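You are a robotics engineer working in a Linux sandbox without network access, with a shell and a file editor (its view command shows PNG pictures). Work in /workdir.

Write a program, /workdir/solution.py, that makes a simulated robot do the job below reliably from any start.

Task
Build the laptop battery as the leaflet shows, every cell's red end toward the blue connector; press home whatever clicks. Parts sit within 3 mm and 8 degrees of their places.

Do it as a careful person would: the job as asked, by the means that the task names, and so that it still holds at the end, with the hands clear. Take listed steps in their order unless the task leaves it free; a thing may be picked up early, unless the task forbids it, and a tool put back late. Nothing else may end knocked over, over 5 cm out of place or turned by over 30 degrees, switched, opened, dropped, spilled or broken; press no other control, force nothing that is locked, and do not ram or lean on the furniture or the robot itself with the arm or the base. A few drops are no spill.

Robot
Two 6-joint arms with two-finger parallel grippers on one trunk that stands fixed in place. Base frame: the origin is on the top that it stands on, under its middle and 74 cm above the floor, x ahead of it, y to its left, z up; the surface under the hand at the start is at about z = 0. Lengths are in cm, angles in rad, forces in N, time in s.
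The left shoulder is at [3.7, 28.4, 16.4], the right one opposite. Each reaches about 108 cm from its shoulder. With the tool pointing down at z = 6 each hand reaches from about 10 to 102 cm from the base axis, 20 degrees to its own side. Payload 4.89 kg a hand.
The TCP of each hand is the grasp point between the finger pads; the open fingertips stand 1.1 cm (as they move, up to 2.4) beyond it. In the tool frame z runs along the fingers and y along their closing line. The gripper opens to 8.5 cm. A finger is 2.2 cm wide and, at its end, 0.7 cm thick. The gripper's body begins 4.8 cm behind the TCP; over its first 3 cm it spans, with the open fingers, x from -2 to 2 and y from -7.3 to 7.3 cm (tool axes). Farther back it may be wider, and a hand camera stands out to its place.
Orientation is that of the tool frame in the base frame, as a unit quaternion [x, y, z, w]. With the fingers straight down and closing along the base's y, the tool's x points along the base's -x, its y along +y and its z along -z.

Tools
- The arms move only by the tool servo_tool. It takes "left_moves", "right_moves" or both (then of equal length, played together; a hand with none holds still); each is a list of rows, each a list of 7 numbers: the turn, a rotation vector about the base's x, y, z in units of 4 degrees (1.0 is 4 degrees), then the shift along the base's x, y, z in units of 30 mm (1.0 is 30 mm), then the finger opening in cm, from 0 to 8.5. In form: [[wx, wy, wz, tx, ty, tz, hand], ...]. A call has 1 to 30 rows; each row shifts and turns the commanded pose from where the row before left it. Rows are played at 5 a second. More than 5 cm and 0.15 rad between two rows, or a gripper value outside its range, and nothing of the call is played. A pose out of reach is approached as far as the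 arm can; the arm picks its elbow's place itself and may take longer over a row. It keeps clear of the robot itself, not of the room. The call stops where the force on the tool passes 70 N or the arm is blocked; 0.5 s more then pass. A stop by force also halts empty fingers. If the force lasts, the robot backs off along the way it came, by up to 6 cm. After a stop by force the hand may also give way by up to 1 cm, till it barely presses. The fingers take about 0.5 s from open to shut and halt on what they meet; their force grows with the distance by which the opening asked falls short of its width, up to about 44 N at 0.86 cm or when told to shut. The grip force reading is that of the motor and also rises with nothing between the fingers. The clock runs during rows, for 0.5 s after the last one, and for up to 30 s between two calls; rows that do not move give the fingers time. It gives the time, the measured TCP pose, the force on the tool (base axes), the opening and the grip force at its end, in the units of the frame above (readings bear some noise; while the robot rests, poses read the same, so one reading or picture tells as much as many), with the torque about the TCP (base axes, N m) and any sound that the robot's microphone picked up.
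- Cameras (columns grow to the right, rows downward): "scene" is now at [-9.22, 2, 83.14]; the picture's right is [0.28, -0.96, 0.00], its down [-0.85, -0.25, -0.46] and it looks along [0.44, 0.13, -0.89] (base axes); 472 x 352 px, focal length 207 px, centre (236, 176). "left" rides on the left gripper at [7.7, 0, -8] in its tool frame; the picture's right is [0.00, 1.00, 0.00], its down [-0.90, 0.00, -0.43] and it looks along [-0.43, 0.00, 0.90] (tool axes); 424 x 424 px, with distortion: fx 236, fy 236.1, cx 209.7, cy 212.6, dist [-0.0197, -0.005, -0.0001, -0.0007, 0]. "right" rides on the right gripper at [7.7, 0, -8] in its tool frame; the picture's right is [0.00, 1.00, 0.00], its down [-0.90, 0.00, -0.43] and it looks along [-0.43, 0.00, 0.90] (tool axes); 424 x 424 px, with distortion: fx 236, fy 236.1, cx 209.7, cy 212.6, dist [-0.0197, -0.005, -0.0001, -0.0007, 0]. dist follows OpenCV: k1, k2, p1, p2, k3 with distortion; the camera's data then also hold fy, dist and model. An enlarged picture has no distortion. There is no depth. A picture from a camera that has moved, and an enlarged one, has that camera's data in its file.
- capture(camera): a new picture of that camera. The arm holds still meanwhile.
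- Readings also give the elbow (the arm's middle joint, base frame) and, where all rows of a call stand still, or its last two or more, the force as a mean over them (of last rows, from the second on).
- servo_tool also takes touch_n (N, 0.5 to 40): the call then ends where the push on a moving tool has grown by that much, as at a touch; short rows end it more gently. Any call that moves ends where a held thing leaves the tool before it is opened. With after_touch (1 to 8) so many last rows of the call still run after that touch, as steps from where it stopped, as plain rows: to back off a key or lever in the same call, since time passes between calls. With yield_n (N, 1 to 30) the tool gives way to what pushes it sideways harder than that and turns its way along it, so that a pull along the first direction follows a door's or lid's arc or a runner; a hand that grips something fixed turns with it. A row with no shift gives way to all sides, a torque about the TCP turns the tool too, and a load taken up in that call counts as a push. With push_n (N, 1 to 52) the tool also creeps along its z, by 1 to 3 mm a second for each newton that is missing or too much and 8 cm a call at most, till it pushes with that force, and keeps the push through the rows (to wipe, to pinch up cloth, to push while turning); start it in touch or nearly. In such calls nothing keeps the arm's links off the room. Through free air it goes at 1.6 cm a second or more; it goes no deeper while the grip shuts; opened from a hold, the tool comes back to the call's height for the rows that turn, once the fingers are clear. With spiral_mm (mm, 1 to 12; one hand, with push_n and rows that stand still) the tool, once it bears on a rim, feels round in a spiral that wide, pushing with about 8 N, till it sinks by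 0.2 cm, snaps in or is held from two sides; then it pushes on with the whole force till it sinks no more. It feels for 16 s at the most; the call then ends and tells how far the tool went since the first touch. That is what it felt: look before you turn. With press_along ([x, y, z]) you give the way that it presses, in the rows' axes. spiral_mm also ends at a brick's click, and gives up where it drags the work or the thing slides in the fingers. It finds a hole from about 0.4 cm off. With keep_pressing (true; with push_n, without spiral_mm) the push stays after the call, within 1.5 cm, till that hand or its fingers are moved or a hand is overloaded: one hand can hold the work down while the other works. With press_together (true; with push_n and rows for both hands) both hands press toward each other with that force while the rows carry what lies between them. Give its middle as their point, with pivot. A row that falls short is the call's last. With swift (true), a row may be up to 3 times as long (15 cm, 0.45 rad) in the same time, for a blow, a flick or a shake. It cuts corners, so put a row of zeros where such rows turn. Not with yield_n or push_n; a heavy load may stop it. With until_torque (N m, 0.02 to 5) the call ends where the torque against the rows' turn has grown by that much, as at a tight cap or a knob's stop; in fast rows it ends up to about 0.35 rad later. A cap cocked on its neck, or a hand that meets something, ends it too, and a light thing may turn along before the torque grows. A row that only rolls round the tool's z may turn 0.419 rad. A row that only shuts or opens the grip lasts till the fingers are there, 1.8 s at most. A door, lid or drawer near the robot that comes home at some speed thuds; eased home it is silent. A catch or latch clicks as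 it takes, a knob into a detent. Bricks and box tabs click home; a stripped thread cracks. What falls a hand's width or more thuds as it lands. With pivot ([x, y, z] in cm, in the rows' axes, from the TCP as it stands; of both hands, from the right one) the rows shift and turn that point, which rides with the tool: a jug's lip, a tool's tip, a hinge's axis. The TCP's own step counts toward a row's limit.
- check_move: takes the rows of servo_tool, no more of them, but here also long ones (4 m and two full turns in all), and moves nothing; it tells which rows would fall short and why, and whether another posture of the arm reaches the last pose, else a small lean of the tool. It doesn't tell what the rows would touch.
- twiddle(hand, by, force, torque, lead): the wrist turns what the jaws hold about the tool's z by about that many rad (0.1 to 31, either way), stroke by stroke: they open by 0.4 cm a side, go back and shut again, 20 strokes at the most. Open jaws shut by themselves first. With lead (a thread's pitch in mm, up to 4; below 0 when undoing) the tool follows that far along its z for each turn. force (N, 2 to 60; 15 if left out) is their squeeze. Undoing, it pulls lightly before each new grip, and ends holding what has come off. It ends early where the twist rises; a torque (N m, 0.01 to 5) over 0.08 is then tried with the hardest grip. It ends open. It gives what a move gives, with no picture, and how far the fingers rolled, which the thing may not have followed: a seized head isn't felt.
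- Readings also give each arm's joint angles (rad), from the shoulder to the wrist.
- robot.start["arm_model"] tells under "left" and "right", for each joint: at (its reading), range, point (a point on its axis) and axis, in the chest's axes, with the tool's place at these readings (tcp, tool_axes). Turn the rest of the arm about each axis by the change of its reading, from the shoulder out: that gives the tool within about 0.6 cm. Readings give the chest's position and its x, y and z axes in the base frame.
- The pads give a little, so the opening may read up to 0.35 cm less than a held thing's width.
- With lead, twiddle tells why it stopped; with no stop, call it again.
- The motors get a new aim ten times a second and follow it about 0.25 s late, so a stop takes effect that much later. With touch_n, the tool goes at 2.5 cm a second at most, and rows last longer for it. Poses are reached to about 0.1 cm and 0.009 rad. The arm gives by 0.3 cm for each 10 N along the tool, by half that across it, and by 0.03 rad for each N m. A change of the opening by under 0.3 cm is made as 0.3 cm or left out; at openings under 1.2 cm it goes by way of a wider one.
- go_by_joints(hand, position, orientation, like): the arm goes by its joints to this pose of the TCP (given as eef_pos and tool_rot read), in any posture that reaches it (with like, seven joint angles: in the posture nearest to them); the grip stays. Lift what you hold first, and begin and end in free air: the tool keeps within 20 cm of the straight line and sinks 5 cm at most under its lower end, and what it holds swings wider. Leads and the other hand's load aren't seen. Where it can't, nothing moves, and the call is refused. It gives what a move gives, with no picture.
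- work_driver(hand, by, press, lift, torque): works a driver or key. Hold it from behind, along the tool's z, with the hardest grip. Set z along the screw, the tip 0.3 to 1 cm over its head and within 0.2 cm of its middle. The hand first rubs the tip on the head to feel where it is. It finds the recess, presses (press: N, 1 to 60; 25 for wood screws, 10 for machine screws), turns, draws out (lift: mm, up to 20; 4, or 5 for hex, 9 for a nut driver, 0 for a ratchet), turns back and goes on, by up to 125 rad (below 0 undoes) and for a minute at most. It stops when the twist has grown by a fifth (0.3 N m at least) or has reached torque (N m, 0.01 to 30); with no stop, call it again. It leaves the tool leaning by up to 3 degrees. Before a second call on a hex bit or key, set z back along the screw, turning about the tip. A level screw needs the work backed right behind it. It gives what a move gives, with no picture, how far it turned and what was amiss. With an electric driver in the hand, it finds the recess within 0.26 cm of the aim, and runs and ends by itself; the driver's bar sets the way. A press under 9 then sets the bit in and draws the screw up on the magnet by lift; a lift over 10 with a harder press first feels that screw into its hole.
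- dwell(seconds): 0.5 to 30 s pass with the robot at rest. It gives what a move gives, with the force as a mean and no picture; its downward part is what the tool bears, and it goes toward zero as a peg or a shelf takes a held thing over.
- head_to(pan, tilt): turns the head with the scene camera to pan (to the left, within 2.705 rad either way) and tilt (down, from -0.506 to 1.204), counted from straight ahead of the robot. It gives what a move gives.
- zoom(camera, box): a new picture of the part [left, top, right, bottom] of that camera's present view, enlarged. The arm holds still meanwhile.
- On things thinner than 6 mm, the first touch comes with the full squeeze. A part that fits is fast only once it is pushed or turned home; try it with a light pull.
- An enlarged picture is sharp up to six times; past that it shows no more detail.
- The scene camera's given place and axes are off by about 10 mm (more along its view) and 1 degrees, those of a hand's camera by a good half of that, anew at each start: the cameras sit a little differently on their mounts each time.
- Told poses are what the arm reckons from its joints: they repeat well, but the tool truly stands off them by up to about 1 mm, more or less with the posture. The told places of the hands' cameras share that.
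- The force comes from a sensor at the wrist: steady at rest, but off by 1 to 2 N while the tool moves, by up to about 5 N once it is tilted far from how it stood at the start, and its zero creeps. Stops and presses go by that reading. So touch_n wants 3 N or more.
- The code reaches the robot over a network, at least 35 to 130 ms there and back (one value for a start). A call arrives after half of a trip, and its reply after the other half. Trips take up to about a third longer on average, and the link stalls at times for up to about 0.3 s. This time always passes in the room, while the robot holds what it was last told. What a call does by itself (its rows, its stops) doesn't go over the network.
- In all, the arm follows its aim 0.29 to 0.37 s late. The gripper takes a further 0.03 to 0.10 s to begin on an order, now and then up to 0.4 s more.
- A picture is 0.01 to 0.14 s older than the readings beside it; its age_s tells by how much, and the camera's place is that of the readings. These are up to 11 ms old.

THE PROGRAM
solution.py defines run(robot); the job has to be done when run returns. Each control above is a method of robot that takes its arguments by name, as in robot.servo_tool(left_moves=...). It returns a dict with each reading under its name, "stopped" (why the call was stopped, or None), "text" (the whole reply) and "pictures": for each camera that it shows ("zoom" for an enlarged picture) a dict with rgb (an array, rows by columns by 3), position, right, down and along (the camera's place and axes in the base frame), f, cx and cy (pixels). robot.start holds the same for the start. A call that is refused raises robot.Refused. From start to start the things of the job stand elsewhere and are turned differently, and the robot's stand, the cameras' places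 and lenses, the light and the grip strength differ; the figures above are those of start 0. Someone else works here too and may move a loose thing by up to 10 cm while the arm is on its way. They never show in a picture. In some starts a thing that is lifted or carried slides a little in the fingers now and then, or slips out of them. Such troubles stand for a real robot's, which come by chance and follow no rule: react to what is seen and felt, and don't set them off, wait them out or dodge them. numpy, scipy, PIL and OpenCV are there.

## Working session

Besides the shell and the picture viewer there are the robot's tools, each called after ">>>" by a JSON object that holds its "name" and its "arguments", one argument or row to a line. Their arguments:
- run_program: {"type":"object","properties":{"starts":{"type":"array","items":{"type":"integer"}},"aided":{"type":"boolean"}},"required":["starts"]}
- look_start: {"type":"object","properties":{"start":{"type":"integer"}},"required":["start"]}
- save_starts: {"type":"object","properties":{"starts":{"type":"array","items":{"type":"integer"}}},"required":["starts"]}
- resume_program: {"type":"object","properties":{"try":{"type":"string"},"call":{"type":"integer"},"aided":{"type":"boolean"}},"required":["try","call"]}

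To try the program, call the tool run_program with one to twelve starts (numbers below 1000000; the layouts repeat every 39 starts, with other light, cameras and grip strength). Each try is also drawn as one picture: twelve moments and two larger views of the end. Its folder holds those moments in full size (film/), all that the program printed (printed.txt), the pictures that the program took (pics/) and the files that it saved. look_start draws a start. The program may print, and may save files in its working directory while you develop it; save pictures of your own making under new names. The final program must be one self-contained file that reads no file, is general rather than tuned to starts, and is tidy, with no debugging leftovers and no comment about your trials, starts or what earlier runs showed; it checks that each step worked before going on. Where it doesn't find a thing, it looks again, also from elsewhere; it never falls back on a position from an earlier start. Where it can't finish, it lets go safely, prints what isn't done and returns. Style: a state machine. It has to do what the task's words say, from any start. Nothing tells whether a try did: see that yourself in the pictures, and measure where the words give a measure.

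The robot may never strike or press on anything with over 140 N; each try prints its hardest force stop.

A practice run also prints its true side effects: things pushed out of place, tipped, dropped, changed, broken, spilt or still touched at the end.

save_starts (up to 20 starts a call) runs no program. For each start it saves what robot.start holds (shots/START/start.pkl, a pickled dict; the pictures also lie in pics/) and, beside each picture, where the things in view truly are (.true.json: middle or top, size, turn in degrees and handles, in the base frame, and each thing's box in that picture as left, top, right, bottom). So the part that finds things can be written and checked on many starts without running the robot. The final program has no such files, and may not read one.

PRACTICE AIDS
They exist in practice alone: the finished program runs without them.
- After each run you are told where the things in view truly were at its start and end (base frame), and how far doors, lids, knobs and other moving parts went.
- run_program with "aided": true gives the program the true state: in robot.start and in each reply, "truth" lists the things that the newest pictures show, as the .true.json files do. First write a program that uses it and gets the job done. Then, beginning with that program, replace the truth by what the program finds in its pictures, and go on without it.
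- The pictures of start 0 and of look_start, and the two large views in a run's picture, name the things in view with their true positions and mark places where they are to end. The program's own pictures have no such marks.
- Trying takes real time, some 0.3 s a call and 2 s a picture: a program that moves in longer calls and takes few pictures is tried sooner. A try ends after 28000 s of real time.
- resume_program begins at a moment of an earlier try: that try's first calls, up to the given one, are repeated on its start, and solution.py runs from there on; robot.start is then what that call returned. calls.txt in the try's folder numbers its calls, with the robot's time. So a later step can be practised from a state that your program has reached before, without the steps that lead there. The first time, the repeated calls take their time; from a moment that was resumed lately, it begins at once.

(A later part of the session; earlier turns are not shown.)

>>> {"name": "run_program", "arguments": {
  "starts": [313,316,319,322,325,328,331,334,337,340,342,344]
}}

```text
start 313: the program ran to its end; ended at 1393 s after 1080 calls; force stops 0; side effects: none; picture: runs/076_start313/film.png
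truly, at the start (base frame, cm): green battery cell middle [17.5, 32.4, 1.9], turned -153.0 degrees; green battery cell middle [21.5, 22.8, 1.9], turned 30.0 degrees; green battery cell middle [29.0, 38.3, 1.9], turned -173.0 degrees; green battery cell middle [28.2, 23.7, 1.9], turned -90.0 degrees; green battery cell middle [38.2, 31.1, 1.9], turned 115.0 degrees; green battery cell middle [33.6, 23.7, 1.9], turned -90.0 degrees; protection board middle [21.8, 5.5, 2.0], turned -90.0 degrees; cell clamp middle [31.5, -12.5, 2.0], turned -82.0 degrees; connector block middle [41.1, -14.4, 1.6], turned 118.0 degrees; thermal fuse middle [40.3, -25.5, 1.4], turned -69.0 degrees; upper battery shell middle [39.5, 5.5, 1.8], turned -90.0 degrees; battery leaflet middle [56.8, -2.1, 13.3], turned -91.0 degrees; lower battery shell middle [29.8, 5.5, 2.2], turned -90.0 degrees; grey job board middle [30.3, 5.5, 1.0], turned -90.0 degrees
truly, at the end (base frame, cm): green battery cell middle [28.5, -0.4, 2.1], turned -90.0 degrees; green battery cell middle [28.5, 13.3, 2.1], turned -90.0 degrees; green battery cell middle [30.7, 6.5, 2.1], turned -90.0 degrees; cell clamp middle [29.6, 11.3, 3.2], turned -90.0 degrees; connector block middle [30.4, -5.3, 2.5], turned -90.0 degrees; upper battery shell middle [29.9, 5.6, 2.8], turned -90.0 degrees
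The thermal fuse is not where it was expected.
pick: the thermal fuse seems to have moved
The thermal fuse is not where it was expected.
The cell clamp is not where it was expected.
The battery is built.

start 316: the program ran to its end; ended at 1526 s after 1093 calls; force stops 0; side effects: none; picture: runs/076_start316/film.png
truly, at the start (base frame, cm): contact plate middle [28.3, -7.0, 1.9], turned -90.0 degrees; green battery cell middle [47.5, 42.0, 1.9], turned -177.0 degrees; green battery cell middle [22.3, -1.9, 1.9], turned -78.0 degrees; green battery cell middle [21.0, 31.7, 1.7], turned -15.0 degrees; green battery cell middle [46.2, 31.8, 1.9], turned 160.0 degrees; green battery cell middle [32.1, 51.4, 0.9], turned 28.0 degrees; green battery cell middle [42.2, 27.0, 1.9], turned -14.0 degrees; protection board middle [26.8, 10.5, 2.0], turned -90.0 degrees; cell clamp middle [36.5, -7.5, 2.0], turned -82.0 degrees; cell clamp middle [36.5, -12.7, 2.0], turned -100.0 degrees; cell clamp middle [36.5, -17.9, 2.0], turned -86.0 degrees; connector block middle [50.5, -4.6, 1.1], turned -10.0 degrees; thermal fuse middle [55.5, -13.9, 0.4], turned -20.0 degrees; upper battery shell middle [44.5, 10.5, 1.8], turned -90.0 degrees; battery leaflet middle [61.3, 10.5, 13.3], turned -90.0 degrees; lower battery shell middle [34.8, 10.5, 2.2], turned -90.0 degrees
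truly, at the end (base frame, cm): contact plate middle [34.6, 21.8, 2.1], turned -91.0 degrees; green battery cell middle [33.6, 11.5, 2.1], turned -90.0 degrees; green battery cell middle [35.7, 4.6, 2.1], turned -90.0 degrees; green battery cell middle [33.5, 4.7, 2.1], turned -90.0 degrees; green battery cell middle [35.7, 11.6, 2.1], turned -90.0 degrees; cell clamp middle [34.7, 16.4, 3.2], turned -90.0 degrees; connector block middle [35.5, -0.3, 2.5], turned -90.0 degrees; upper battery shell middle [34.9, 10.6, 2.8], turned -90.0 degrees
The thermal fuse is not where it was expected.
pick: the thermal fuse seems to have moved
The thermal fuse is not where it was expected.
The cell clamp is not where it was expected.
The battery is built.

start 319: the program ran to its end; ended at 1652 s after 1279 calls; force stops 0; side effects: none; picture: runs/076_start319/film.png
truly, at the start (base frame, cm): green battery cell middle [47.8, 29.7, 1.9], turned 81.0 degrees; cell clamp middle [36.5, -12.5, 2.0], turned -82.0 degrees; cell clamp middle [36.5, -17.7, 2.0], turned -100.0 degrees; cell clamp middle [36.5, -22.9, 2.0], turned -86.0 degrees; connector block middle [41.1, -14.5, 1.6], turned 85.0 degrees; thermal fuse middle [47.5, -24.1, 1.4], turned -9.0 degrees; upper battery shell middle [44.5, 5.5, 1.8], turned -90.0 degrees; battery leaflet middle [61.5, 3.7, 13.3], turned -93.0 degrees
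truly, at the end (base frame, cm): contact plate middle [34.7, 16.8, 2.1], turned -90.0 degrees; contact plate middle [34.7, 9.9, 2.1], turned -90.0 degrees; contact plate middle [34.6, 3.0, 2.1], turned -92.0 degrees; contact plate middle [34.7, -3.9, 2.1], turned -90.0 degrees; green battery cell middle [33.5, 13.4, 2.1], turned -90.0 degrees; green battery cell middle [35.8, 6.4, 2.1], turned -90.0 degrees; green battery cell middle [33.5, 6.5, 2.1], turned -90.0 degrees; green battery cell middle [35.7, 13.3, 2.1], turned -90.0 degrees; green battery cell middle [33.5, -0.4, 2.1], turned -90.0 degrees; green battery cell middle [35.8, -0.5, 2.1], turned -90.0 degrees; protection board middle [25.7, 5.5, 1.7], turned -90.0 degrees; cell clamp middle [36.5, -12.5, 2.0], turned -82.0 degrees; cell clamp middle [36.5, -17.7, 2.0], turned -100.0 degrees; cell clamp middle [36.5, -22.9, 2.0], turned -86.0 degrees; connector block middle [35.5, -5.3, 2.5], turned -90.0 degrees; thermal fuse middle [33.3, -5.3, 2.4], turned 90.0 degrees
insert: the part slipped out of the fingers
The thermal fuse is not where it was expected.
insert: the part slipped out of the fingers
pick: the fingers missed the protection board
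pick: the fingers missed the protection board
pick: the protection board seems to have moved
pick: the fingers missed the protection board
pick: the fingers missed the protection board
pick: the fingers missed the protection board
pick: the fingers missed the protection board
pick: the fingers missed the protection board
pick: the fingers missed the protection board
pick: the fingers missed the protection board
pick: the fingers missed the protection board
pick: the fingers missed the protection board
pick: the fingers missed the protection board
pick: the fingers missed the protection board
The protection board at (-0.9, 2.4) cm from the shell's middle could not be put in.
Not done: protection board at (-0.9, 2.4) cm from the shell's middle; cell clamp at (-5.8, -0.2) cm from the shell's middle; cell clamp at (1.1, -0.2) cm from the shell's middle; cell clamp at (7.9, -0.2) cm from the shell's middle; upper shell at (0.0, 0.0) cm from the shell's middle

start 322: the program ran to its end; ended at 1323 s after 1032 calls; force stops 0; side effects: none; picture: runs/076_start322/film.png
truly, at the start (base frame, cm): green battery cell middle [22.8, 28.7, 1.9], turned 90.0 degrees; green battery cell middle [42.6, 42.6, 1.9], turned -122.0 degrees; green battery cell middle [28.2, 28.7, 1.9], turned -90.0 degrees; green battery cell middle [37.1, 28.3, 1.9], turned 57.0 degrees; protection board middle [21.8, 10.5, 2.0], turned -90.0 degrees; connector block middle [36.0, -8.3, 1.6], turned 85.0 degrees; thermal fuse middle [45.3, -17.5, 0.4], turned -139.0 degrees; upper battery shell middle [39.5, 10.5, 1.8], turned -90.0 degrees; battery leaflet middle [57.7, 1.2, 13.3], turned -90.0 degrees; lower battery shell middle [29.8, 10.5, 2.2], turned -90.0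 degrees; grey job board middle [30.3, 10.5, 1.0], turned -90.0 degrees
truly, at the end (base frame, cm): green battery cell middle [28.5, 11.4, 2.1], turned -90.0 degrees; green battery cell middle [30.8, 11.4, 2.1], turned -90.0 degrees; connector block middle [30.5, -0.3, 2.5], turned 91.0 degrees; upper battery shell middle [29.9, 10.6, 2.8], turned -90.0 degrees
The battery is built.

start 325: the program ran to its end; ended at 1313 s after 1049 calls; force stops 0; side effects: none; picture: runs/076_start325/film.png
truly, at the start (base frame, cm): green battery cell middle [40.4, 40.0, 1.9], turned 168.0 degrees; green battery cell middle [31.6, 32.1, 1.9], turned 78.0 degrees; green battery cell middle [28.4, 41.0, 2.1], turned 144.0 degrees; green battery cell middle [37.1, 30.7, 1.9], turned 126.0 degrees; protection board middle [21.8, 10.5, 2.0], turned -90.0 degrees; cell clamp middle [31.5, -12.7, 2.0], turned -100.0 degrees; cell clamp middle [31.5, -17.9, 2.0], turned -86.0 degrees; connector block middle [41.3, -4.9, 1.6], turned 98.0 degrees; thermal fuse middle [41.1, -20.0, 1.4], turned -3.0 degrees; upper battery shell middle [39.5, 10.5, 1.8], turned -90.0 degrees; battery leaflet middle [57.4, 8.7, 13.3], turned -89.0 degrees
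truly, at the end (base frame, cm): green battery cell middle [28.6, 11.5, 2.1], turned -90.0 degrees; connector block middle [30.5, -0.3, 2.5], turned -90.0 degrees; upper battery shell middle [29.9, 10.6, 2.8], turned -90.0 degrees
examine: the left arm fell short
The battery is built.

start 328: the program ran to its end; ended at 1238 s after 959 calls; force stops 0; side effects: none; picture: runs/076_start328/film.png
truly, at the start (base frame, cm): green battery cell middle [51.9, 28.5, 0.9], turned -91.0 degrees; green battery cell middle [41.0, 39.6, 1.9], turned -91.0 degrees; green battery cell middle [42.9, 31.7, 1.9], turned -13.0 degrees; connector block middle [45.7, -6.4, 1.6], turned 107.0 degrees; thermal fuse middle [45.8, -20.8, 1.4], turned -131.0 degrees; upper battery shell middle [44.5, 10.5, 1.8], turned -90.0 degrees; battery leaflet middle [62.4, 9.9, 13.3], turned -91.0 degrees; lower battery shell middle [34.8, 10.5, 2.2], turned -90.0 degrees; grey job board middle [35.3, 10.5, 1.0], turned -90.0 degrees
truly, at the end (base frame, cm): green battery cell middle [35.7, 4.5, 2.1], turned -90.0 degrees; green battery cell middle [33.5, 11.5, 2.1], turned -90.0 degrees; green battery cell middle [35.8, 18.4, 2.1], turned -90.0 degrees; connector block middle [35.5, -0.3, 2.5], turned 90.0 degrees; upper battery shell middle [34.9, 10.6, 2.8], turned -90.0 degrees
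The thermal fuse is not where it was expected.
The battery is built.

start 331: the program ran to its end; ended at 1209 s after 950 calls; force stops 0; side effects: none; picture: runs/076_start331/film.png
truly, at the start (base frame, cm): green battery cell middle [48.6, 28.4, 0.9], turned -138.0 degrees; green battery cell middle [37.6, 23.7, 1.9], turned 167.0 degrees; cell clamp middle [31.5, -12.5, 2.0], turned -82.0 degrees; cell clamp middle [31.5, -17.7, 2.0], turned -100.0 degrees; cell clamp middle [31.5, -22.9, 2.0], turned -86.0 degrees; connector block middle [35.6, -12.1, 1.6], turned 96.0 degrees; thermal fuse middle [40.4, -24.3, 1.4], turned -3.0 degrees; upper battery shell middle [39.5, 5.5, 1.8], turned -90.0 degrees; battery leaflet middle [56.1, -1.2, 13.3], turned -90.0 degrees; lower battery shell middle [29.8, 5.5, 2.2], turned -90.0 degrees
truly, at the end (base frame, cm): green battery cell middle [28.4, 13.3, 2.1], turned -90.0 degrees; green battery cell middle [30.7, 6.4, 2.1], turned -90.0 degrees; connector block middle [30.4, -5.3, 2.5], turned 90.0 degrees; upper battery shell middle [29.8, 5.6, 2.8], turned -90.0 degrees
The cell clamp is not where it was expected.
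The cell clamp is not where it was expected.
The battery is built.

start 334: the program ran to its end; ended at 1360 s after 1127 calls; force stops 0; side effects: none; picture: runs/076_start334/film.png
truly, at the start (base frame, cm): green battery cell middle [18.5, 37.3, 1.9], turned -122.0 degrees; green battery cell middle [8.9, -2.2, 0.9], turned -114.0 degrees; green battery cell middle [17.6, 29.4, 1.9], turned 83.0 degrees; green battery cell middle [31.8, 21.9, 1.9], turned 39.0 degrees; green battery cell middle [36.8, 35.4, 1.9], turned 140.0 degrees; green battery cell middle [40.5, 25.0, 1.9], turned -61.0 degrees; protection board middle [21.8, 5.5, 2.0], turned -90.0 degrees; cell clamp middle [31.5, -12.5, 2.0], turned -82.0 degrees; cell clamp middle [31.5, -17.7, 2.0], turned -100.0 degrees; cell clamp middle [31.5, -22.9, 2.0], turned -86.0 degrees; connector block middle [33.1, -9.3, 1.6], turned 103.0 degrees; thermal fuse middle [50.4, -19.9, 0.4], turned -82.0 degrees; upper battery shell middle [39.5, 5.5, 1.8], turned -90.0 degrees; battery leaflet middle [56.0, 4.6, 13.3], turned -89.0 degrees; lower battery shell middle [29.8, 5.5, 2.2], turned -90.0 degrees; grey job board middle [30.3, 5.5, 1.0], turned -90.0 degrees
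truly, at the end (base frame, cm): green battery cell middle [30.8, 13.4, 2.1], turned -90.0 degrees; green battery cell middle [28.4, 13.3, 2.1], turned -90.0 degrees; green battery cell middle [28.5, -0.4, 2.1], turned -90.0 degrees; connector block middle [30.4, -5.3, 2.5], turned -89.0 degrees; upper battery shell middle [29.8, 5.6, 2.8], turned -90.0 degrees
pick: the cell seems to have moved
The cell is not where it was expected.
The battery is built.

start 337: the program ran to its end; ended at 1352 s after 1031 calls; force stops 0; side effects: none; picture: runs/076_start337/film.png
truly, at the start (base frame, cm): upper battery shell middle [44.5, 10.5, 1.8], turned -90.0 degrees; battery leaflet middle [62.7, 11.2, 13.3], turned -90.0 degrees; orange cloth middle [33.8, -48.1, 1.7], its own corners [[31.4, -44.2, 0.1], [26.1, -51.9, 0.3], [36.8, -56.6, 0.1], [44.6, -39.0, 0.1]], 29% lying open
truly, at the end (base frame, cm): connector block middle [35.4, -0.3, 2.5], turned 90.0 degrees; upper battery shell middle [34.8, 10.6, 2.8], turned -90.0 degrees
pick: the cell seems to have moved
The cell clamp is not where it was expected.
The battery is built.

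start 340: the program ran to its end; ended at 1555 s after 1222 calls; force stops 0; side effects: none; picture: runs/076_start340/film.png
truly, at the start (base frame, cm): green battery cell middle [17.8, 32.1, 1.9], turned 50.0 degrees; green battery cell middle [19.2, 40.0, 1.8], turned -102.0 degrees; green battery cell middle [32.1, 37.7, 1.9], turned -124.0 degrees; green battery cell middle [28.0, 24.5, 1.9], turned -32.0 degrees; green battery cell middle [39.0, 38.1, 1.9], turned -54.0 degrees; green battery cell middle [42.2, 22.8, 1.9], turned 105.0 degrees; protection board middle [21.8, 5.5, 2.0], turned -90.0 degrees; cell clamp middle [31.5, -12.5, 2.0], turned -82.0 degrees; cell clamp middle [31.5, -17.7, 2.0], turned -100.0 degrees; cell clamp middle [31.5, -22.9, 2.0], turned -86.0 degrees; connector block middle [45.2, -10.6, 1.1], turned -19.0 degrees; thermal fuse middle [40.4, -25.1, 1.4], turned -171.0 degrees; upper battery shell middle [39.5, 5.5, 1.8], turned -90.0 degrees; battery leaflet middle [57.4, 5.3, 13.3], turned -89.0 degrees; lower battery shell middle [29.8, 5.5, 2.2], turned -90.0 degrees; grey job board middle [30.3, 5.5, 1.0], turned -90.0 degrees
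truly, at the end (base frame, cm): green battery cell middle [28.6, 13.3, 2.1], turned -90.0 degrees; green battery cell middle [28.6, 6.4, 2.1], turned -90.0 degrees; green battery cell middle [30.7, 6.4, 2.1], turned -90.0 degrees; connector block middle [30.5, -5.3, 2.5], turned -89.0 degrees; upper battery shell middle [29.9, 5.5, 2.8], turned -90.0 degrees
The connector is not where it was expected.
insert: the part slipped out of the fingers
The protection board is not where it was expected.
The cell clamp is not where it was expected.
The shell's rim doesn't show; the next place is left to be felt for.
The battery is built.

start 342: the program ran to its end; ended at 1377 s after 1017 calls; force stops 0; side effects: none; picture: runs/076_start342/film.png
truly, at the start (base frame, cm): green battery cell middle [42.5, 37.8, 1.9], turned 109.0 degrees; connector block middle [43.5, -10.2, 1.6], turned 9.0 degrees; thermal fuse middle [46.4, -24.0, 0.4], turned 38.0 degrees; upper battery shell middle [39.5, 5.5, 1.8], turned -90.0 degrees; battery leaflet middle [57.5, 4.0, 13.3], turned -89.0 degrees; orange cloth middle [28.8, -53.1, 1.7], its own corners [[26.4, -49.2, 0.1], [21.1, -56.9, 0.3], [31.8, -61.6, 0.1], [39.6, -44.0, 0.1]], 29% lying open
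truly, at the end (base frame, cm): green battery cell middle [28.6, -0.5, 2.1], turned -90.0 degrees; connector block middle [30.5, -5.3, 2.5], turned -90.0 degrees; upper battery shell middle [29.9, 5.6, 2.8], turned -90.0 degrees
The cell clamp is not where it was expected.
The battery is built.

start 344: the program ran to its end; ended at 1336 s after 1003 calls; force stops 0; side effects: none; picture: runs/076_start344/film.png
truly, at the start (base frame, cm): green battery cell middle [43.5, 36.9, 1.9], turned 107.0 degrees; green battery cell middle [41.1, 25.3, 1.9], turned 44.0 degrees; thermal fuse middle [55.7, -27.3, 0.4], turned 94.0 degrees; upper battery shell middle [43.6, 8.4, 1.8], turned 83.0 degrees; battery leaflet middle [60.8, 3.5, 13.3], turned -92.0 degrees; lower battery shell middle [34.8, 5.5, 2.2], turned -90.0 degrees; grey job board middle [35.3, 5.5, 1.0], turned -90.0 degrees; orange cloth middle [33.8, -53.1, 1.7], its own corners [[31.4, -49.2, 0.1], [26.1, -56.9, 0.3], [36.8, -61.6, 0.1], [44.6, -44.0, 0.1]], 29% lying open
truly, at the end (base frame, cm): green battery cell middle [33.5, -0.5, 2.1], turned -90.0 degrees; green battery cell middle [35.7, -0.4, 2.1], turned -90.0 degrees; connector block middle [35.5, -5.3, 2.5], turned -89.0 degrees; upper battery shell middle [34.9, 5.6, 2.8], turned -90.0 degrees
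The cell clamp is not where it was expected.
The cell clamp is not where it was expected.
The battery is built.
```

```bash
cd /workdir && cp solution.py /tmp/solution_v16_final.py; cat dev/raw.py; cat dev/sheet.py | head -30; ls runs/076_start319/pics/*.png | sed 's/.*\///' | tr '\n' ' ' | tail -c 2600
```

```text
"""views from the pictures of a run of the final program"""
exec(open('/workdir/dev/off.py').read())
import json
def raw(run,n,arm,width=8.5):
    j=json.load(open(f'/workdir/runs/{run}/pics/{n:03d}_zoom.json')); pic={k:np.array(v) if isinstance(v,list) else v for k,v in j.items()}
    pic['rgb']=cv2.imread(f'/workdir/runs/{run}/pics/{n:03d}_zoom.png')[:,:,::-1].copy()
    arm.pose=Pose(pic['position'],np.column_stack([pic[k] for k in('right','down','along')]))@CAMERA.inverse(); arm.width=width
    v=View(pic,arm); v.raw=pic['rgb']; return v
def numbers(run): return sorted(int(f.split('/')[-1].split('_')[0]) for f in glob.glob(f'/workdir/runs/{run}/pics/*zoom.json'))
import sys,cv2,glob,numpy as np
def sheet(ims, cols=3, scale=1.0, out='/tmp/m.png', gamma=1.0, names=None):
    ims=[cv2.resize(i,None,fx=scale,fy=scale,interpolation=cv2.INTER_CUBIC if scale>1 else cv2.INTER_AREA) for i in ims]
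    H=max(i.shape[0] for i in ims); W=max(i.shape[1] for i in ims)
    rows=(len(ims)+cols-1)//cols
    m=np.zeros((rows*H,cols*W,3),np.uint8)
    for k,i in enumerate(ims):
        if gamma!=1: i=(255*(i/255.)**gamma).astype(np.uint8)
        i=np.ascontiguousarray(i)
        if names: cv2.putText(i,str(names[k]),(3,14),0,0.5,(0,255,255),1)
        m[k//cols*H:k//cols*H+i.shape[0],k%cols*W:k%cols*W+i.shape[1]]=i
    cv2.imwrite(out,m)
if __name__=='__main__':
    import argparse
    a=argparse.ArgumentParser(); a.add_argument('f',nargs='+'); a.add_argument('-c',type=int,default=3); a.add_argument('-s',type=float,default=1); a.add_argument('-g',type=float,default=1); a.add_argument('-o',default='/tmp/m.png'); a.add_argument('-r',action='store_true')
    a=a.parse_args()
    ims=[cv2.imread(f) for f in a.f]
    if a.r: ims=[i[::-1,::-1] for i in ims]
    sheet(ims,a.c,a.s,a.o,a.g,[f.split('/')[-1][:-4] for f in a.f])
1174_zoom.png 1177_zoom.png 1180_zoom.png 1183_zoom.png 1190_zoom.png 1193_zoom.png 1198_zoom.png 119_zoom.png 1201_zoom.png 1207_zoom.png 1210_zoom.png 1215_zoom.png 1227_zoom.png 1232_zoom.png 1235_zoom.png 1238_zoom.png 123_zoom.png 1243_zoom.png 1246_zoom.png 1251_zoom.png 1254_zoom.png 1261_zoom.png 1264_zoom.png 1268_zoom.png 1278_zoom.png 1281_zoom.png 1284_zoom.png 1287_zoom.png 1290_zoom.png 1298_zoom.png 1303_zoom.png 1306_zoom.png 1309_zoom.png 1315_zoom.png 1318_zoom.png 1323_zoom.png 1326_zoom.png 1330_zoom.png 1333_zoom.png 1339_zoom.png 1342_zoom.png 135_zoom.png 148_zoom.png 151_zoom.png 154_zoom.png 157_zoom.png 163_zoom.png 166_zoom.png 170_zoom.png 179_zoom.png 193_zoom.png 196_zoom.png 199_zoom.png 204_zoom.png 208_zoom.png 211_zoom.png 217_zoom.png 226_zoom.png 238_zoom.png 244_zoom.png 247_zoom.png 250_zoom.png 255_zoom.png 259_zoom.png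 262_zoom.png 271_zoom.png 286_zoom.png 289_zoom.png 292_zoom.png 295_zoom.png 298_zoom.png 302_zoom.png 305_zoom.png 310_zoom.png 313_zoom.png 316_zoom.png 327_zoom.png 341_zoom.png 344_zoom.png 347_zoom.png 350_zoom.png 354_zoom.png 370_zoom.png 373_zoom.png 376_zoom.png 379_zoom.png 382_zoom.png 391_zoom.png 399_zoom.png 402_zoom.png 406_zoom.png 414_zoom.png 433_zoom.png 438_zoom.png 441_zoom.png 447_zoom.png 450_zoom.png 453_zoom.png 461_zoom.png 480_zoom.png 483_zoom.png 486_zoom.png 492_zoom.png 495_zoom.png 506_zoom.png 522_zoom.png 525_zoom.png 528_zoom.png 531_zoom.png 534_zoom.png 545_zoom.png 561_zoom.png 564_zoom.png 568_zoom.png 571_zoom.png 574_zoom.png 582_zoom.png 598_zoom.png 601_zoom.png 604_zoom.png 607_zoom.png 610_zoom.png 615_zoom.png 618_zoom.png 621_zoom.png 624_zoom.png 630_zoom.png 638_zoom.png 646_zoom.png 649_zoom.png 652_zoom.png 655_zoom.png 664_zoom.png 684_zoom.png 687_zoom.png 691_zoom.png 694_zoom.png 697_zoom.png 700_zoom.png 710_zoom.png 718_zoom.png 721_zoom.png 724_zoom.png 728_zoom.png 738_zoom.png 759_zoom.png 763_zoom.png 767_zoom.png 770_zoom.png 773_zoom.png 776_zoom.png 779_zoom.png 794_zoom.png 797_zoom.png 801_zoom.png 804_zoom.png 810_zoom.png 813_zoom.png 816_zoom.png 826_zoom.png 830_zoom.png 833_zoom.png 836_zoom.png 843_zoom.png 846_zoom.png 852_zoom.png 855_zoom.png 860_zoom.png 868_zoom.png 871_zoom.png 876_zoom.png 879_zoom.png 884_zoom.png 887_zoom.png 891_zoom.png 898_zoom.png 901_zoom.png 904_zoom.png 907_zoom.png 913_zoom.png 918_zoom.png 924_zoom.png 927_zoom.png 930_zoom.png 942_zoom.png 947_zoom.png 950_zoom.png 953_zoom.png 958_zoom.png 962_zoom.png 968_zoom.png 972_zoom.png 975_zoom.png 986_zoom.png 989_zoom.png 992_zoom.png 995_zoom.png 
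```

```bash
cd /workdir && sed -n 1,66p src/e_parts.py; sed -n 100,196p src/e_parts.py; grep -n "class Circuit" -A72 src/e_parts.py
```

```text
# ---------------------------------------------------------------- the parts
# A part's own axes are the shell's axes once it is in its place.

class Grip:
    """A way to hold a part, and what that is for: to "fit" it, to "move", to "roll" it over or to "pass" it on."""

    def __init__(self, kind, part_pose, purpose, cost, pad_end, approach, closing, landing=None):
        self.kind, self.part_pose, self.purpose, self.cost = kind, part_pose, purpose, cost
        self.width = 2 * kind.extent(closing)
        askew = purpose == "move" and max(abs(closing)) < 0.99
        self.narrowest = min(kind.size) if askew else self.width        # a part that is taken askew may turn square
        hand = Pose(pad_end - fingertip(self.width) * approach, np.column_stack([np.cross(closing, approach), closing, approach]))
        self.held = hand.inverse()                                      # the part's pose in the tool's frame
        self.landing = -part_pose.R[2] if landing is None else landing  # its own way that is down when it is put aside
        self.flush = pad_end @ approach > kind.boundary(approach)       # whether the fingertips reach past its underside
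        self.grounded = False                                           # and have to be felt down onto what bears it
        self.sidelong = False                                           # whether the hand comes in from the side
        self.opening = self.stops = None

    def tool_at(self, part_pose):
        return part_pose @ self.held.inverse()

    @property
    def tool(self):
        return self.tool_at(self.part_pose)

    @property
    def from_above(self):
        return self.tool.R[2, 2] < -0.62

    @property
    def way_out(self):
        """The way that the hand comes and goes, within the plane of the pads."""
        _, closing, approach = self.tool.R.T
        return square_to(-approach * (1, 1, 0.6) if self.sidelong else UP, closing)

    @property
    def bite(self):
        """How much of a pad, in square cm, lies against the part."""
        pad = [(x, 0, fingertip(self.width) - z) for x, z in product(np.arange(-1.05, 1.1, 0.1), np.arange(0.05, 2, 0.1))]
        return 0.01 * np.sum(self.kind.solid(self.held).distance(pad) < 0)

    @property
    def landing_height(self):
        """How high the part's middle is when it, or else a pad, first touches what it is put aside on."""
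        pads = hand_solids(self.held.inverse(), self.width)[:FINGER_BOXES:FINGER_BOXES // 2]
        return max(self.kind.extent(self.landing), *(np.max(pad.corners() @ self.landing) for pad in pads))


def lowest_axis(pose):
    """The own axis of a pose, with its sign, that points most nearly down."""
    index = np.argmax(np.abs(pose.R[2]))
    return -np.sign(pose.R[2, index]) * np.eye(3)[index]


def laid_flat(pose):
    """The pose turned the least so that one of its own axes points straight down."""
    down = pose.R @ lowest_axis(pose)
    return pose.turned(turn(np.cross(down, -UP) + 1e-9, angle_between(down, -UP)), pose.p)


def top_up(pose):
    """Of the poses of a part whose top and bottom are alike, the one with its z the higher."""
    return pose if pose.R[2, 2] >= 0 else pose @ spin(X, 180)

    def solid(self, pose):
        return Solid(pose, self.size)

    def extent(self, direction):
        """How far the part reaches from its middle in one of its own directions."""
        return np.abs(direction) @ self.size / 2

    def boundary(self, direction):
        """How far it is from its middle to its surface in one of its own directions."""
        return np.min(self.size / 2 / np.maximum(np.abs(direction), 1e-6))

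    def aligned(self, pose, seat):
        """Whether it lies so nearly square to a seat that it comes right when it is pressed."""
        return pose.degrees_from(seat) < 16

    # seeing it

    def outlines(self, view, pose):
        """Convex pieces of the model: own points, the tint that sets it off, and whether it has more or less of it."""
        return [(corners(self.size), self.tint, 1)]

    def spot(self, view, bench):
        """Rough poses of the parts of this kind that a picture shows."""
        return []

    def measure(self, pose, views, reach=0.6):
        return fit(self, pose, views, self.free, reach=reach)

    def astray(self, pose, view):
        """Its pose, if a view shows it elsewhere along its own length, which its long sides don't tell; else None."""
        half = int(self.size[0] / 2)
        fits = [fit(self, pose.shifted(shift * pose.R[:, 0]), [view], vec(0.5, 0.05, 0.05, 0.3, 1, 0.3), pose.R, 0.6)
                for shift in range(-half, half + 1)]
        best, support = max(fits, key=lambda result: result[1])
        return best if support > fits[half][1] + 0.12 and best.cm_from(pose) > 0.5 else None

    def sides(self, pose):
        """The ways, as azimuths, from which it is looked at besides from above."""
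        return (180,)

    def candidates(self, pose, views, bench):
        """Poses near the given one that may be the part's, each with how well the views bear it out."""
        starts = [pose] + [spotted for spotted in self.spot(views[0], bench) if 0.3 < spotted.cm_from(pose) < 5]
        return [self.measure(start.raised(rise), views, 0.9) for start in starts
                for rise in ((0, 1, -1) if bench.over_shell(start.p, 2) else (0,))]

    def named(self, pose, views):
        """Of the poses that have the same outline, the one that the part is to be known by."""
        return pose

    def recognise(self, part, views, bench):
        """The part's pose, and how well the views bear that out."""
        fits = [bench.lay(self, views, *result) for result in self.candidates(part.pose, views, bench)]
        fits = [(pose, support * (1 if bench.bears(part, pose) else 0.6)) for pose, support in fits
                if not bench.accounted_for(self, pose, but=part)]
        pose, support = max(fits, key=lambda result: result[1] + 0.1 * (laid_flat(result[0]).degrees_from(result[0]) < 1),
                            default=(part.pose, 0.0))
        elsewhere = self.astray(pose, views[0])
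        if elsewhere and not bench.accounted_for(self, elsewhere, but=part):
            pose, support = bench.lay(self, views, *self.measure(elsewhere, views))
        return self.named(pose, views), support

    # holding it

    def holds(self, pose, purpose, cost, closing, down, reach, leans=(0,), shifts=(0,)):
        """Grips that close along one own direction and come along another, till the fingertips are reach past the middle."""
        for sign, lean, shift in product((1, -1), leans, shifts):
            pad_end = down * (reach - PAD_HALF * abs(np.sin(np.radians(lean)))) + shift * np.cross(closing, down)
            yield Grip(self, pose, purpose, cost + abs(lean) / 12 + abs(shift), pad_end, turn(closing, lean) @ down, sign * closing)

    def fitting_grips(self, pose, place):
        reach = (place.depth or self.depth) - self.size[2] / 2
        return self.holds(pose, "fit", 0, self.closing, -UP, reach, self.leans, self.shifts)

    def righting_grips(self, pose):
        """Grips for a part that does not lie as it is to go in."""
        return []

    def moving_grips(self, pose):
        for axis, skew in product(np.eye(3), self.skews):
            if abs(axis @ pose.R[2]) < 0.6 and 2 * self.extent(axis) < 7.5:
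                down = square_to(-pose.R[2], axis)
                closing, half, cost = turn(down, skew) @ axis, self.boundary(down), 10 + abs(skew) / 8
                if half < 0.3:
                    yield from self.holds(pose, "move", cost, closing, down, half + 0.1, (0,), (0, 0.6, -0.6, 1.5, -1.5))
                    continue
                for depth, shallow in ((min(1.1, 2 * half - 0.12), 0), (0.5, 2))[:1 + (half > 0.5)]:
                    grips = self.holds(pose, "move", cost + shallow, closing, down, depth - half, (0, 15, -15, 30, -30), (0, 0.6, -0.6))
                    yield from (grip for grip in grips if grip.bite > 0.3)

    def grips(self, pose, place):
        return [*self.fitting_grips(pose, place), *self.righting_grips(pose), *self.moving_grips(pose)]


class Slab(Kind):
    """A thin part that goes in on edge; its bottom tapers."""
496:class Circuit(Slab, Box):
497-    name, size, tint = "protection board", vec(12.0, 0.3, 1.9), "circuit"
498-    depth, slacks, release, entry, caught, press_points, field, leeway = 0.45, (1.0, 0.6), 0.36, 1.2, 0.55, (-4, 4), 15.0, 60
499-    steps, play, passing_shifts = vec(0.12, 0.09, 0.7), (0.24, 0.4), (3.2, -3.2, 4.2, -4.2, 5, -5)
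500-    free = vec(0.8, 0.8, 0.4, 10, 10, 6)
501-
502-    def outlines(self, view, pose):
503-        points = np.vstack([corners(self.size - self.TAPER * UP, self.TAPER * UP / 2), corners(self.size - 2 * self.TAPER * (1, 1, 0))])
504-        facing = unit(pose.local(view.camera.p))
505-        if abs(facing[1]) < 0.2:
506-            points[points[:, 2] * facing[2] < 0, 0] *= 0.85
507-        return [(points, self.tint, 1)]
508-
509-    def patches(self, view, z):
510-        for level in (0.25, 0.55, 0.75, 0.9):
511-            for blob in view.blobs(view.mask(self.tint, level, pixels=2), z):
512-                _, length, width, _ = rectangle(blob[2])
513-                if 10.5 < length < 14.5 and width < 2.9:
514-                    yield blob
515-
516-    def spot(self, view, bench):
517-        for _, _, outline in self.patches(view, bench.top + 0.95):
518-            middle, _, _, heading = rectangle(outline)
519-            yield flat_pose(bench.settle(view, middle, 0.95), heading)
520-
521-    def sides(self, pose):
522-        return (toward_robot(np.cross(pose.R[:, 0], UP)),)
523-
524-    def overhang(self, view, seat):
525-        """How far across from its seat its top edge, the lightest green there, shows in a view from above."""
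526-        across = np.arange(-55, 56) / 100
527-        pixels = view.project(seat([[(x, y, self.size[2] / 2) for x in np.linspace(-5.5, 5.5, 45)] for y in across]))
528-        lightness = view.sample(view.tint("green") * view.value, pixels).mean(axis=1)
529-        return across[15:-15][np.argmax(np.convolve(lightness, np.ones(31), "valid"))]
530-
531-    def moving_grips(self, pose):
532-        yield from super().moving_grips(pose)
533-        down = square_to(-pose.R[2], X)
534-        yield from self.holds(pose, "move", 12, np.cross(X, down), down, self.extent(down) - 0.12, (0,), (0, 2, -2, 4, -4))
535-
536-
537-class Clamp(Box):
538-    name, size, tint = "cell clamp", vec(1.6, 3.4, 0.4), "bright"
539-    closing, depth, release, entry, gentle, snaps, field = X, 0.45, 0.6, 0.7, 8, True, 6.0
540-
541-    def aligned(self, pose, seat):
542-        """Its round peg does not turn it square."""
543-        return super().aligned(pose, seat) and abs(bearing(pose.R[:, 0] @ seat.R)) < 4
544-
545-    def outlines(self, view, pose):
546-        facing = unit(pose.local(view.camera.p))[2]
547-        hole = [(ring((0, 0, 0.2 * np.sign(facing)), 0.16, X, Y, 12), "bright", -1)] if abs(facing) > 0.4 else []
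548-        return [(corners(self.size), "bright", 1)] + hole
549-
550-    def measure(self, pose, views, reach=0.6):
551-        pose, support = super().measure(pose, views, reach)
552-        inside = pose(skin(np.outer(self.size, (-0.35, 0.35)), 0.3))
553-        return pose, support * np.mean([view.sample(view.saturation, view.project(inside)) < 0.25 for view in views])
554-
555-    def patches(self, view, z):
556-        for level in (1.22, 1.6, 2.2):
557-            for blob in view.blobs(view.mask("pale", level, pixels=max(2, int(0.22 * view.scale(view.at_height(vec(212, 212), z))))), z):
558-                _, length, width, _ = rectangle(blob[2])
559-                if 1.3 < length < 4.6 and 0.3 < width < 2.4 and blob[1] > 0.72 * length * width:
560-                    yield blob
561-
562-    def spot(self, view, bench):
563-        for _, _, outline in self.patches(view, bench.top + 1.1):
564-            middle, length, width, heading = rectangle(outline)
565-            if 2.9 < length < 4.2 and 1.2 < width < 2.2:
566-                yield flat_pose(bench.settle(view, middle, 1.1) - 0.1 * UP, wrap(heading, 180) - 90)
567-
568-    def righting_grips(self, pose):
```

```bash
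cd /workdir && P=runs/076_start319/pics; python3 dev/sheet.py $P/{852,855,860,868,871,876,879,884,887,891,898,901}_zoom.png -c 4 -s 0.8 -r; sed -n 1,279p src/g_task.py | sed -n 196,279p
```

```text
        """Of the seat's poses that look alike, the one that suits the grip best, and what speaks against it; or None."""
        arm, bench, options = self.arm, self.bench, []
        for seat in bench.seats(self.place):
            tool = grip.tool_at(seat)
            if arm.clearance(tool.raised(0.3), grip.width + 1, bench.floor() + bench.leaflet_solids()) > 0.2:
                room = arm.clearance(tool, grip.width, bench.fitted((PLATE,)))
                options.append((seat, abs(arm.roll(tool)) / 240 + 4 * max(0, 0.45 - room)))
        return min(options, key=lambda option: option[1], default=None)

    def make_room(self, grip, floor, things):
        """Sets how wide the fingers open for a grip, and gives the room that they then have; 0 if they have none."""
        arm = self.arm
        for slack in grip.kind.slacks:
            grip.opening = min(OPEN, grip.width + slack)
            grip.grounded = grip.flush and arm.clearance(grip.tool, grip.opening, floor + things) < 0.08
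            tool = grip.tool.raised(0.3 * grip.grounded)
            if min(arm.clearance(tool, opening, floor) for opening in (grip.width, grip.opening)) < 0.05:
                continue
            room = min(arm.clearance(tool.shifted(rise * grip.way_out), grip.opening, things) for rise in (0, 1, HOVER))
            if room > 0.08:
                return min(room, 0.5) - (grip.kind.slacks[0] - slack) / 8
        return 0

    def any_room(self, grips):
        floor, things = self.bench.floor(), self.things(self.arm, self.part) + self.bases
        return any(grip.from_above and self.make_room(grip, floor, things) for grip in grips)

    def pushes(self):
        """Pushes that bring the part to where a grip has room, the shortest first: the hand's first pose, and its way."""
        arm, bench, pose, kind = self.arm, self.bench, self.part.pose, self.part.kind
        walls = self.things(arm, self.part) + self.bases + ([] if bench.over_board(pose.p) else bench.floor()[1:])
        body, heading = pose(kind.points), bearing(pose.R[:, np.argmax(kind.size)])
        foot = vec(*pose.p[:2], body[:, 2].min() + 0.15)
        least = np.clip(min(wall.distance(body).min() for wall in walls), -0.1, 0.2) - 0.1
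        for length, askew, side in product((2, 4, 5, 7, 11), (0, 6, -6, 12, -12, 22, -22), (0, 90, 180, 270)):
            axis, way = (turn(UP, heading + side + degrees) @ X for degrees in (0, askew))
            path, goal = np.linspace(0, length, 2 * length + 1)[:, None] * way, pose.shifted(length * way)
            swept = np.vstack(body + path[:, None])
            if bench.ground(goal.p + 2 * way) != bench.ground(pose.p) or any(wall.distance(swept).min() < least for wall in walls):
                continue
            behind = foot - axis * (kind.extent(axis @ pose.R) + 1.6)
            hands = (tips for aside in (0, 0.5, -0.5, 1, -1) for tips in sorted(
                (shut_tips(behind + aside * np.cross(UP, axis), turn(UP, degrees) @ axis) for degrees in (0, 90, 180, 270)),
                key=lambda tips: abs(arm.roll(tips))))
            tips = next((tips for tips in hands if all(arm.clearance(tips.shifted(shift), 0, walls) > 0.05 for shift in path[::2])), None)
            if tips and self.any_room(kind.grips(goal, self.place)):
                yield tips, (length + 0.5) * way

    def roomy(self, grips, without):
        """Those of the grips that have room, the most natural first, each with what speaks against it."""
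        arm = self.arm
        floor, things = self.bench.floor(), self.things(arm, without) + self.bases
        for cost, grip in sorted(((g.cost + abs(arm.roll(g.tool)) / 120, g) for g in grips if g.from_above), key=lambda option: option[0]):
            choice = self.seat_for(grip) if grip.purpose == "fit" and without is self.part else (None, 0)
            room = choice and self.make_room(grip, floor, things)
            if room:
                yield cost + choice[1] - 3 * room, grip

    def plan_grip(self, grips, without, passed_over=0):
        """The best of the grips that has room and is in reach, with the way to it; or None."""
        arm, options = self.arm, self.roomy(grips, without)
        best = sorted(islice(options, 17), key=lambda option: option[0])
        first = min(passed_over, len(best) // 2)
        for _, grip in chain(best[first:], best[:first], islice(options, passed_over % 3, None, 3)):
            hover = grip.tool.shifted(HOVER * grip.way_out)
            grip.stops = arm.route(hover, self.solids(arm), grip.opening, then=[grip.tool, hover])
            if grip.stops:
                return grip
        return None

    def aim_again(self, grip):
        """Corrects the grip by a look from just above the part, which somebody may also have moved meanwhile."""
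        arm, part, kind = self.arm, self.part, self.part.kind
        view = arm.snap(part.pose.p, kind.field)
        pose, support = fit(kind, part.pose, [view], vec(0.15, 0.15, 0.01, 0.1, 0.1, 3), reach=0.35)
        if support < 0.3 or pose.cm_from(part.pose) > 0.3 or kind.astray(part.pose, view):
            if part.doubted is None or part.doubted.cm_from(part.pose) > 0.2:
                part.doubted = part.pose
                raise Trouble("the %s seems to have moved" % kind.name)
            return
        if kind.size[0] > 10:
            pose = pose.shifted(-part.pose.local(pose.p)[0] * pose.R[:, 0])
        grip.part_pose, part.pose = pose @ part.pose.inverse() @ grip.part_pose, pose
```

View /tmp/m.png

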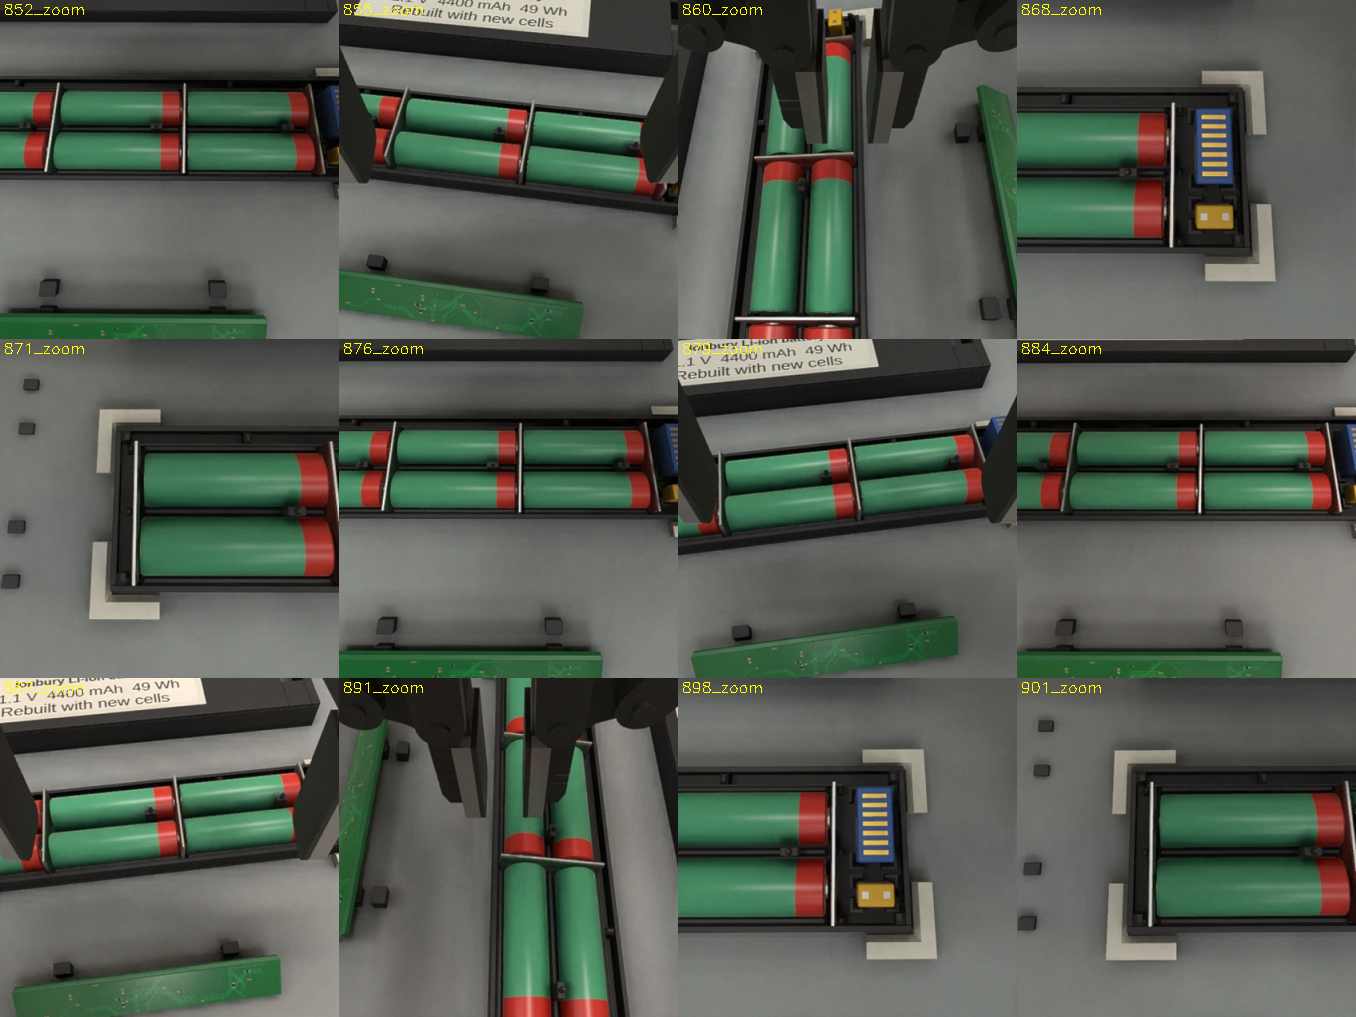

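```bash
cd /workdir && grep -n "def tint" -A26 src/c_vision.py; sed -n '/# the loose parts/,$p' src/f_bench.py; grep -n "class Box" -A36 src/e_parts.py; grep -n "def note_fall" -A10 src/g_task.py; grep -n "    def search" -A16 src/g_task.py
```

```text
69:    def tint(self, name):
70-        """How much each pixel has the named colour or shade."""
71-        if name not in self.maps:
72-            self.maps[name] = self.make_tint(name).astype(np.float32)
73-        return self.maps[name]
74-
75-    def make_tint(self, name):
76-        if name == "cell":
77-            return np.minimum(1, cv2.morphologyEx(self.tint("green") + self.tint("red"), cv2.MORPH_CLOSE, np.ones((5, 5))))
78-        if name == "circuit":
79-            hue = cv2.cvtColor(cv2.GaussianBlur(self.rgb, (0, 0), 1.2), cv2.COLOR_RGB2HSV)[..., 0]
80-            return self.tint("green") * (1 - 0.7 * ramp(hue, 153, 14))
81-        if name == "bright":
82-            return np.log(np.maximum(self.rgb.min(axis=2), 0.03)) * 2.2
83-        if name == "dark":
84-            return -np.minimum(self.value / np.percentile(self.value, 85), 1) * 1.8
85-        if name == "pale":
86-            shrink = 2 / self.scale(self.at_height(vec(212, 212), 1))
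87-            small = cv2.resize(np.clip(self.grey * 200, 1, 255).astype(np.uint8), None, None, shrink, shrink, cv2.INTER_AREA)
88-            return self.grey * 200 / cv2.resize(cv2.medianBlur(small, 15), self.grey.shape[::-1]) * (self.saturation < 0.25)
89-        hue, spread, least = HUES[name]
90-        return ramp(spread - np.abs(wrap(self.hue - hue)), 0, 8) * ramp(self.saturation, least, 0.2) * ramp(self.value, 0.1, 0.08)
91-
92-    def mask(self, tint, level, operation=cv2.MORPH_OPEN, pixels=3):
93-        return cv2.morphologyEx((self.tint(tint) > level).astype(np.uint8), operation, np.ones((pixels, pixels))) > 0
94-
95-    def covered(self, solids, margin):
    # the loose parts

    def known(self, kind):
        return [part for part in self.parts if part.kind is kind]

    def wanted(self, kind):
        """How many parts of a kind are still to be found."""
        return sum(place.kind is kind and not place.filled for place in self.places) - len(self.known(kind))

    def neighbours(self, part):
        return [other for other in self.parts if other is not part and other.kind.solid(other.pose).distance(part.pose.p)[0] < 4]

    def accounted_for(self, kind, pose, but=None):
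        """Whether something seen at pose is a thing that is known already, other than the part given."""
        lookalikes = {FUSE: (PLATE, CONNECTOR), CLAMP: (COVER,)}.get(kind, ())
        others = [part for part in self.parts if part is not but]
        known = self.fitted((kind, *lookalikes)) + [part.kind.solid(part.pose) for part in others if part.kind in lookalikes]
        alike = [part for part in others if part.kind is kind]
        near = 1.4 if but is None else min(1.4, but.pose.cm_from(pose))
        return (any(solid.distance(pose.p)[0] < 0.3 for solid in known)
                or any(solid.distance(pose.p)[0] < -0.5 for solid in self.clutter)
                or any(part.pose.cm_from(pose) < near for part in alike)
                or any(kind.solid(part.pose).distance(pose.p)[0] < 0.7 for part in alike if but is None or part.proven))

    def take_in(self, view, kinds=(COVER, *LOOSE_KINDS[:-1])):
        """Adds the loose parts and the cloth that a picture shows."""
        for _, area, outline in view.blobs(view.tint("orange") > 0.5, self.top + 1):
            middle, length, width, heading = rectangle(outline)
            if area > 25 and width > 3:
                self.clutter.append(Solid(flat_pose(middle, heading), (length + 1, width + 1, 9)))
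        for kind in kinds:
            if all(place.filled for place in self.places if place.kind is kind):
                continue
            for pose in kind.spot(view, self):
                plain = view.inside(view.project(pose.p), 8) and self.on_bench(pose.p) and not self.hidden(view.camera.p, pose.p)
                rejected = any(part.kind is kind and part.pose.cm_from(pose) < 1 for part in self.rejected)
                likely = self.wanted(kind) > 0 or not self.over_shell(pose.p, 1)
                if plain and likely and not rejected and not self.accounted_for(kind, pose):
                    self.parts.append(Part(kind, pose))

    def update(self, part, pose):
        """Notes where a part has been recognised, and strikes off what was only another sighting of it."""
        part.pose, part.proven = pose, True
        self.parts = [other for other in self.parts if other is part or other.kind is not part.kind or other.pose.cm_from(pose) > 1]

    def note_neighbours(self, part, views):
        """Measures what lies round a part in close views of it."""
        self.take_in(views[0], (CELL, FUSE, CONNECTOR))
        for other in self.neighbours(part):
            if other.kind in (CELL, COVER, FUSE, CONNECTOR):
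                kind = other.kind
                pose, support = kind.recognise(other, views, self) if isinstance(kind, Block) else kind.measure(other.pose, views)
                other.pose = pose if support > 0.5 else other.pose

    def strike_off(self, part):
        self.parts.remove(part)
        self.misses += 1
        if not part.proven:
            self.rejected.append(part)
368:class Box(Kind):
369-    """A part that is a plain box of one colour, and may lie on any of its faces."""
370-
371-    free = vec(0.5, 0.5, 0.6, 15, 15, 15)
372-    FACES = (np.eye(3), turn(X, 90), turn(Y, 90))
373-    TIPS = [np.eye(3)] + [turn(axis, degrees) for axis in (X, Y) for degrees in (22, -22, 45, -45)]
374-    ROLL = 78
375-
376-    def patches(self, view, z):
377-        """The patches of a close picture that may be this part, as View.blobs gives them."""
378-        least = 0.4 * np.prod(np.sort(self.size)[:2])
379-        return [blob for blob in view.blobs(view.mask(self.tint, 0.5, cv2.MORPH_CLOSE, 9), z) if blob[1] > least]
380-
381-    def candidates(self, pose, views, bench):
382-        yield self.measure(pose, views, 0.6)
383-        patches = [min(self.patches(view, pose.p[2]), key=lambda patch: np.linalg.norm(patch[0] - pose.p), default=None) for view in views]
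384-        if None in patches:
385-            return
386-        shapes = [view.project(patch[2]).astype(np.float32) for view, patch in zip(views, patches)]
387-        middles = [vec(m["m10"], m["m01"])[None] / max(m["m00"], 1e-6) for m in map(cv2.moments, shapes)]
388-        middle = np.mean([triangulate(views[i - 1], middles[i - 1], views[i], middles[i])[0][0] for i in range(len(views))], axis=0)
389-        if not np.linalg.norm(middle - pose.p) < 4:
390-            return
391-        heading, body = rectangle(patches[0][2])[3], bevelled(self.size, 0.06)
392-
393-        def overlap(guess):
394-            total = 0
395-            for view, shape in zip(views, shapes):
396-                hull = cv2.convexHull(view.project(guess(body)).astype(np.float32))
397-                both = cv2.intersectConvexConvex(hull, shape)[0]
398-                total += both / (cv2.contourArea(hull) + cv2.contourArea(shape) - both)
399-            return total
400-
401-        guesses = [max((Pose(middle, turn(UP, heading + yaw) @ tip @ face) for yaw in range(0, 360, 10)), key=overlap)
402-                   for tip in self.TIPS for face in self.FACES]
403-        for guess in guesses[:3] + sorted(guesses[3:], key=overlap)[-3:]:
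404-            yield self.measure(guess, views, 0.25 + 0.05 * max(self.size))
373:    def note_fall(self, pose):
374-        """Expects the part, which has left the fingers at pose, to lie below that."""
375-        bench, part = self.bench, self.part
376-        rest = bench.top + 0.6 if bench.over_shell(pose.p) else bench.ground(pose.p)
377-        part.pose = pose.raised(min(0, rest + min(part.kind.size) / 2 - pose.p[2]))
378-        part.proven = part.pressed = part.inverted = False
379-        bench.sighted = bench.sighted and not bench.over_shell(pose.p, 5)
380-
381-    # fitting
382-
383-    def feel_in(self, seat):
543:    def search(self):
544-        """Looks round where a part was lost, then all over the bench from several places, till none of its kind is missing."""
545-        bench, kind = self.bench, self.place.kind
546-        for view in self.searching_views():
547-            bench.take_in(view)
548-            if bench.wanted(kind) <= 0:
549-                return "choose"
550-        self.place.searched = True
551-        if bench.rejected or bench.known(kind):
552-            bench.rejected = []
553-            return "choose"
554-        print("A %s is nowhere to be found." % kind.name)
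555-        return "leave"
556-
557:    def searching_views(self):
558-        bench, (lost, self.lost) = self.bench, (self.lost, None)
559-        if lost is not None:
560-            arm = self.left if lost[1] - bench.board.p[1] > 13 else self.right
561-            self.make_way(arm, lost)
562-            for zenith, azimuth in ((8, 180), (30, 240), (30, 120)):
563-                if self.look(arm, lost, 30, zenith, azimuth):
564-                    yield arm.snap(lost, 28)
565-        for (x, height), u in product(((31, 30), (22, 24), (42, 36)), (0, 18, -18, 36, -36)):
566-            arm, below = self.left if u < 0 else self.right, vec(x, bench.board.p[1] - u, 0)
567-            self.make_way(arm, below)
568-            stops = arm.route(Pose(below + height * UP, turn(Y, 8) @ DOWN), self.solids(arm))
569-            if stops:
570-                arm.move(*stops, opening=OPEN)
571-                for ahead, aside in product((-10, 12), (-10, 10)):
572-                    yield arm.snap(below + (ahead, aside, 0), 28)
573-
```

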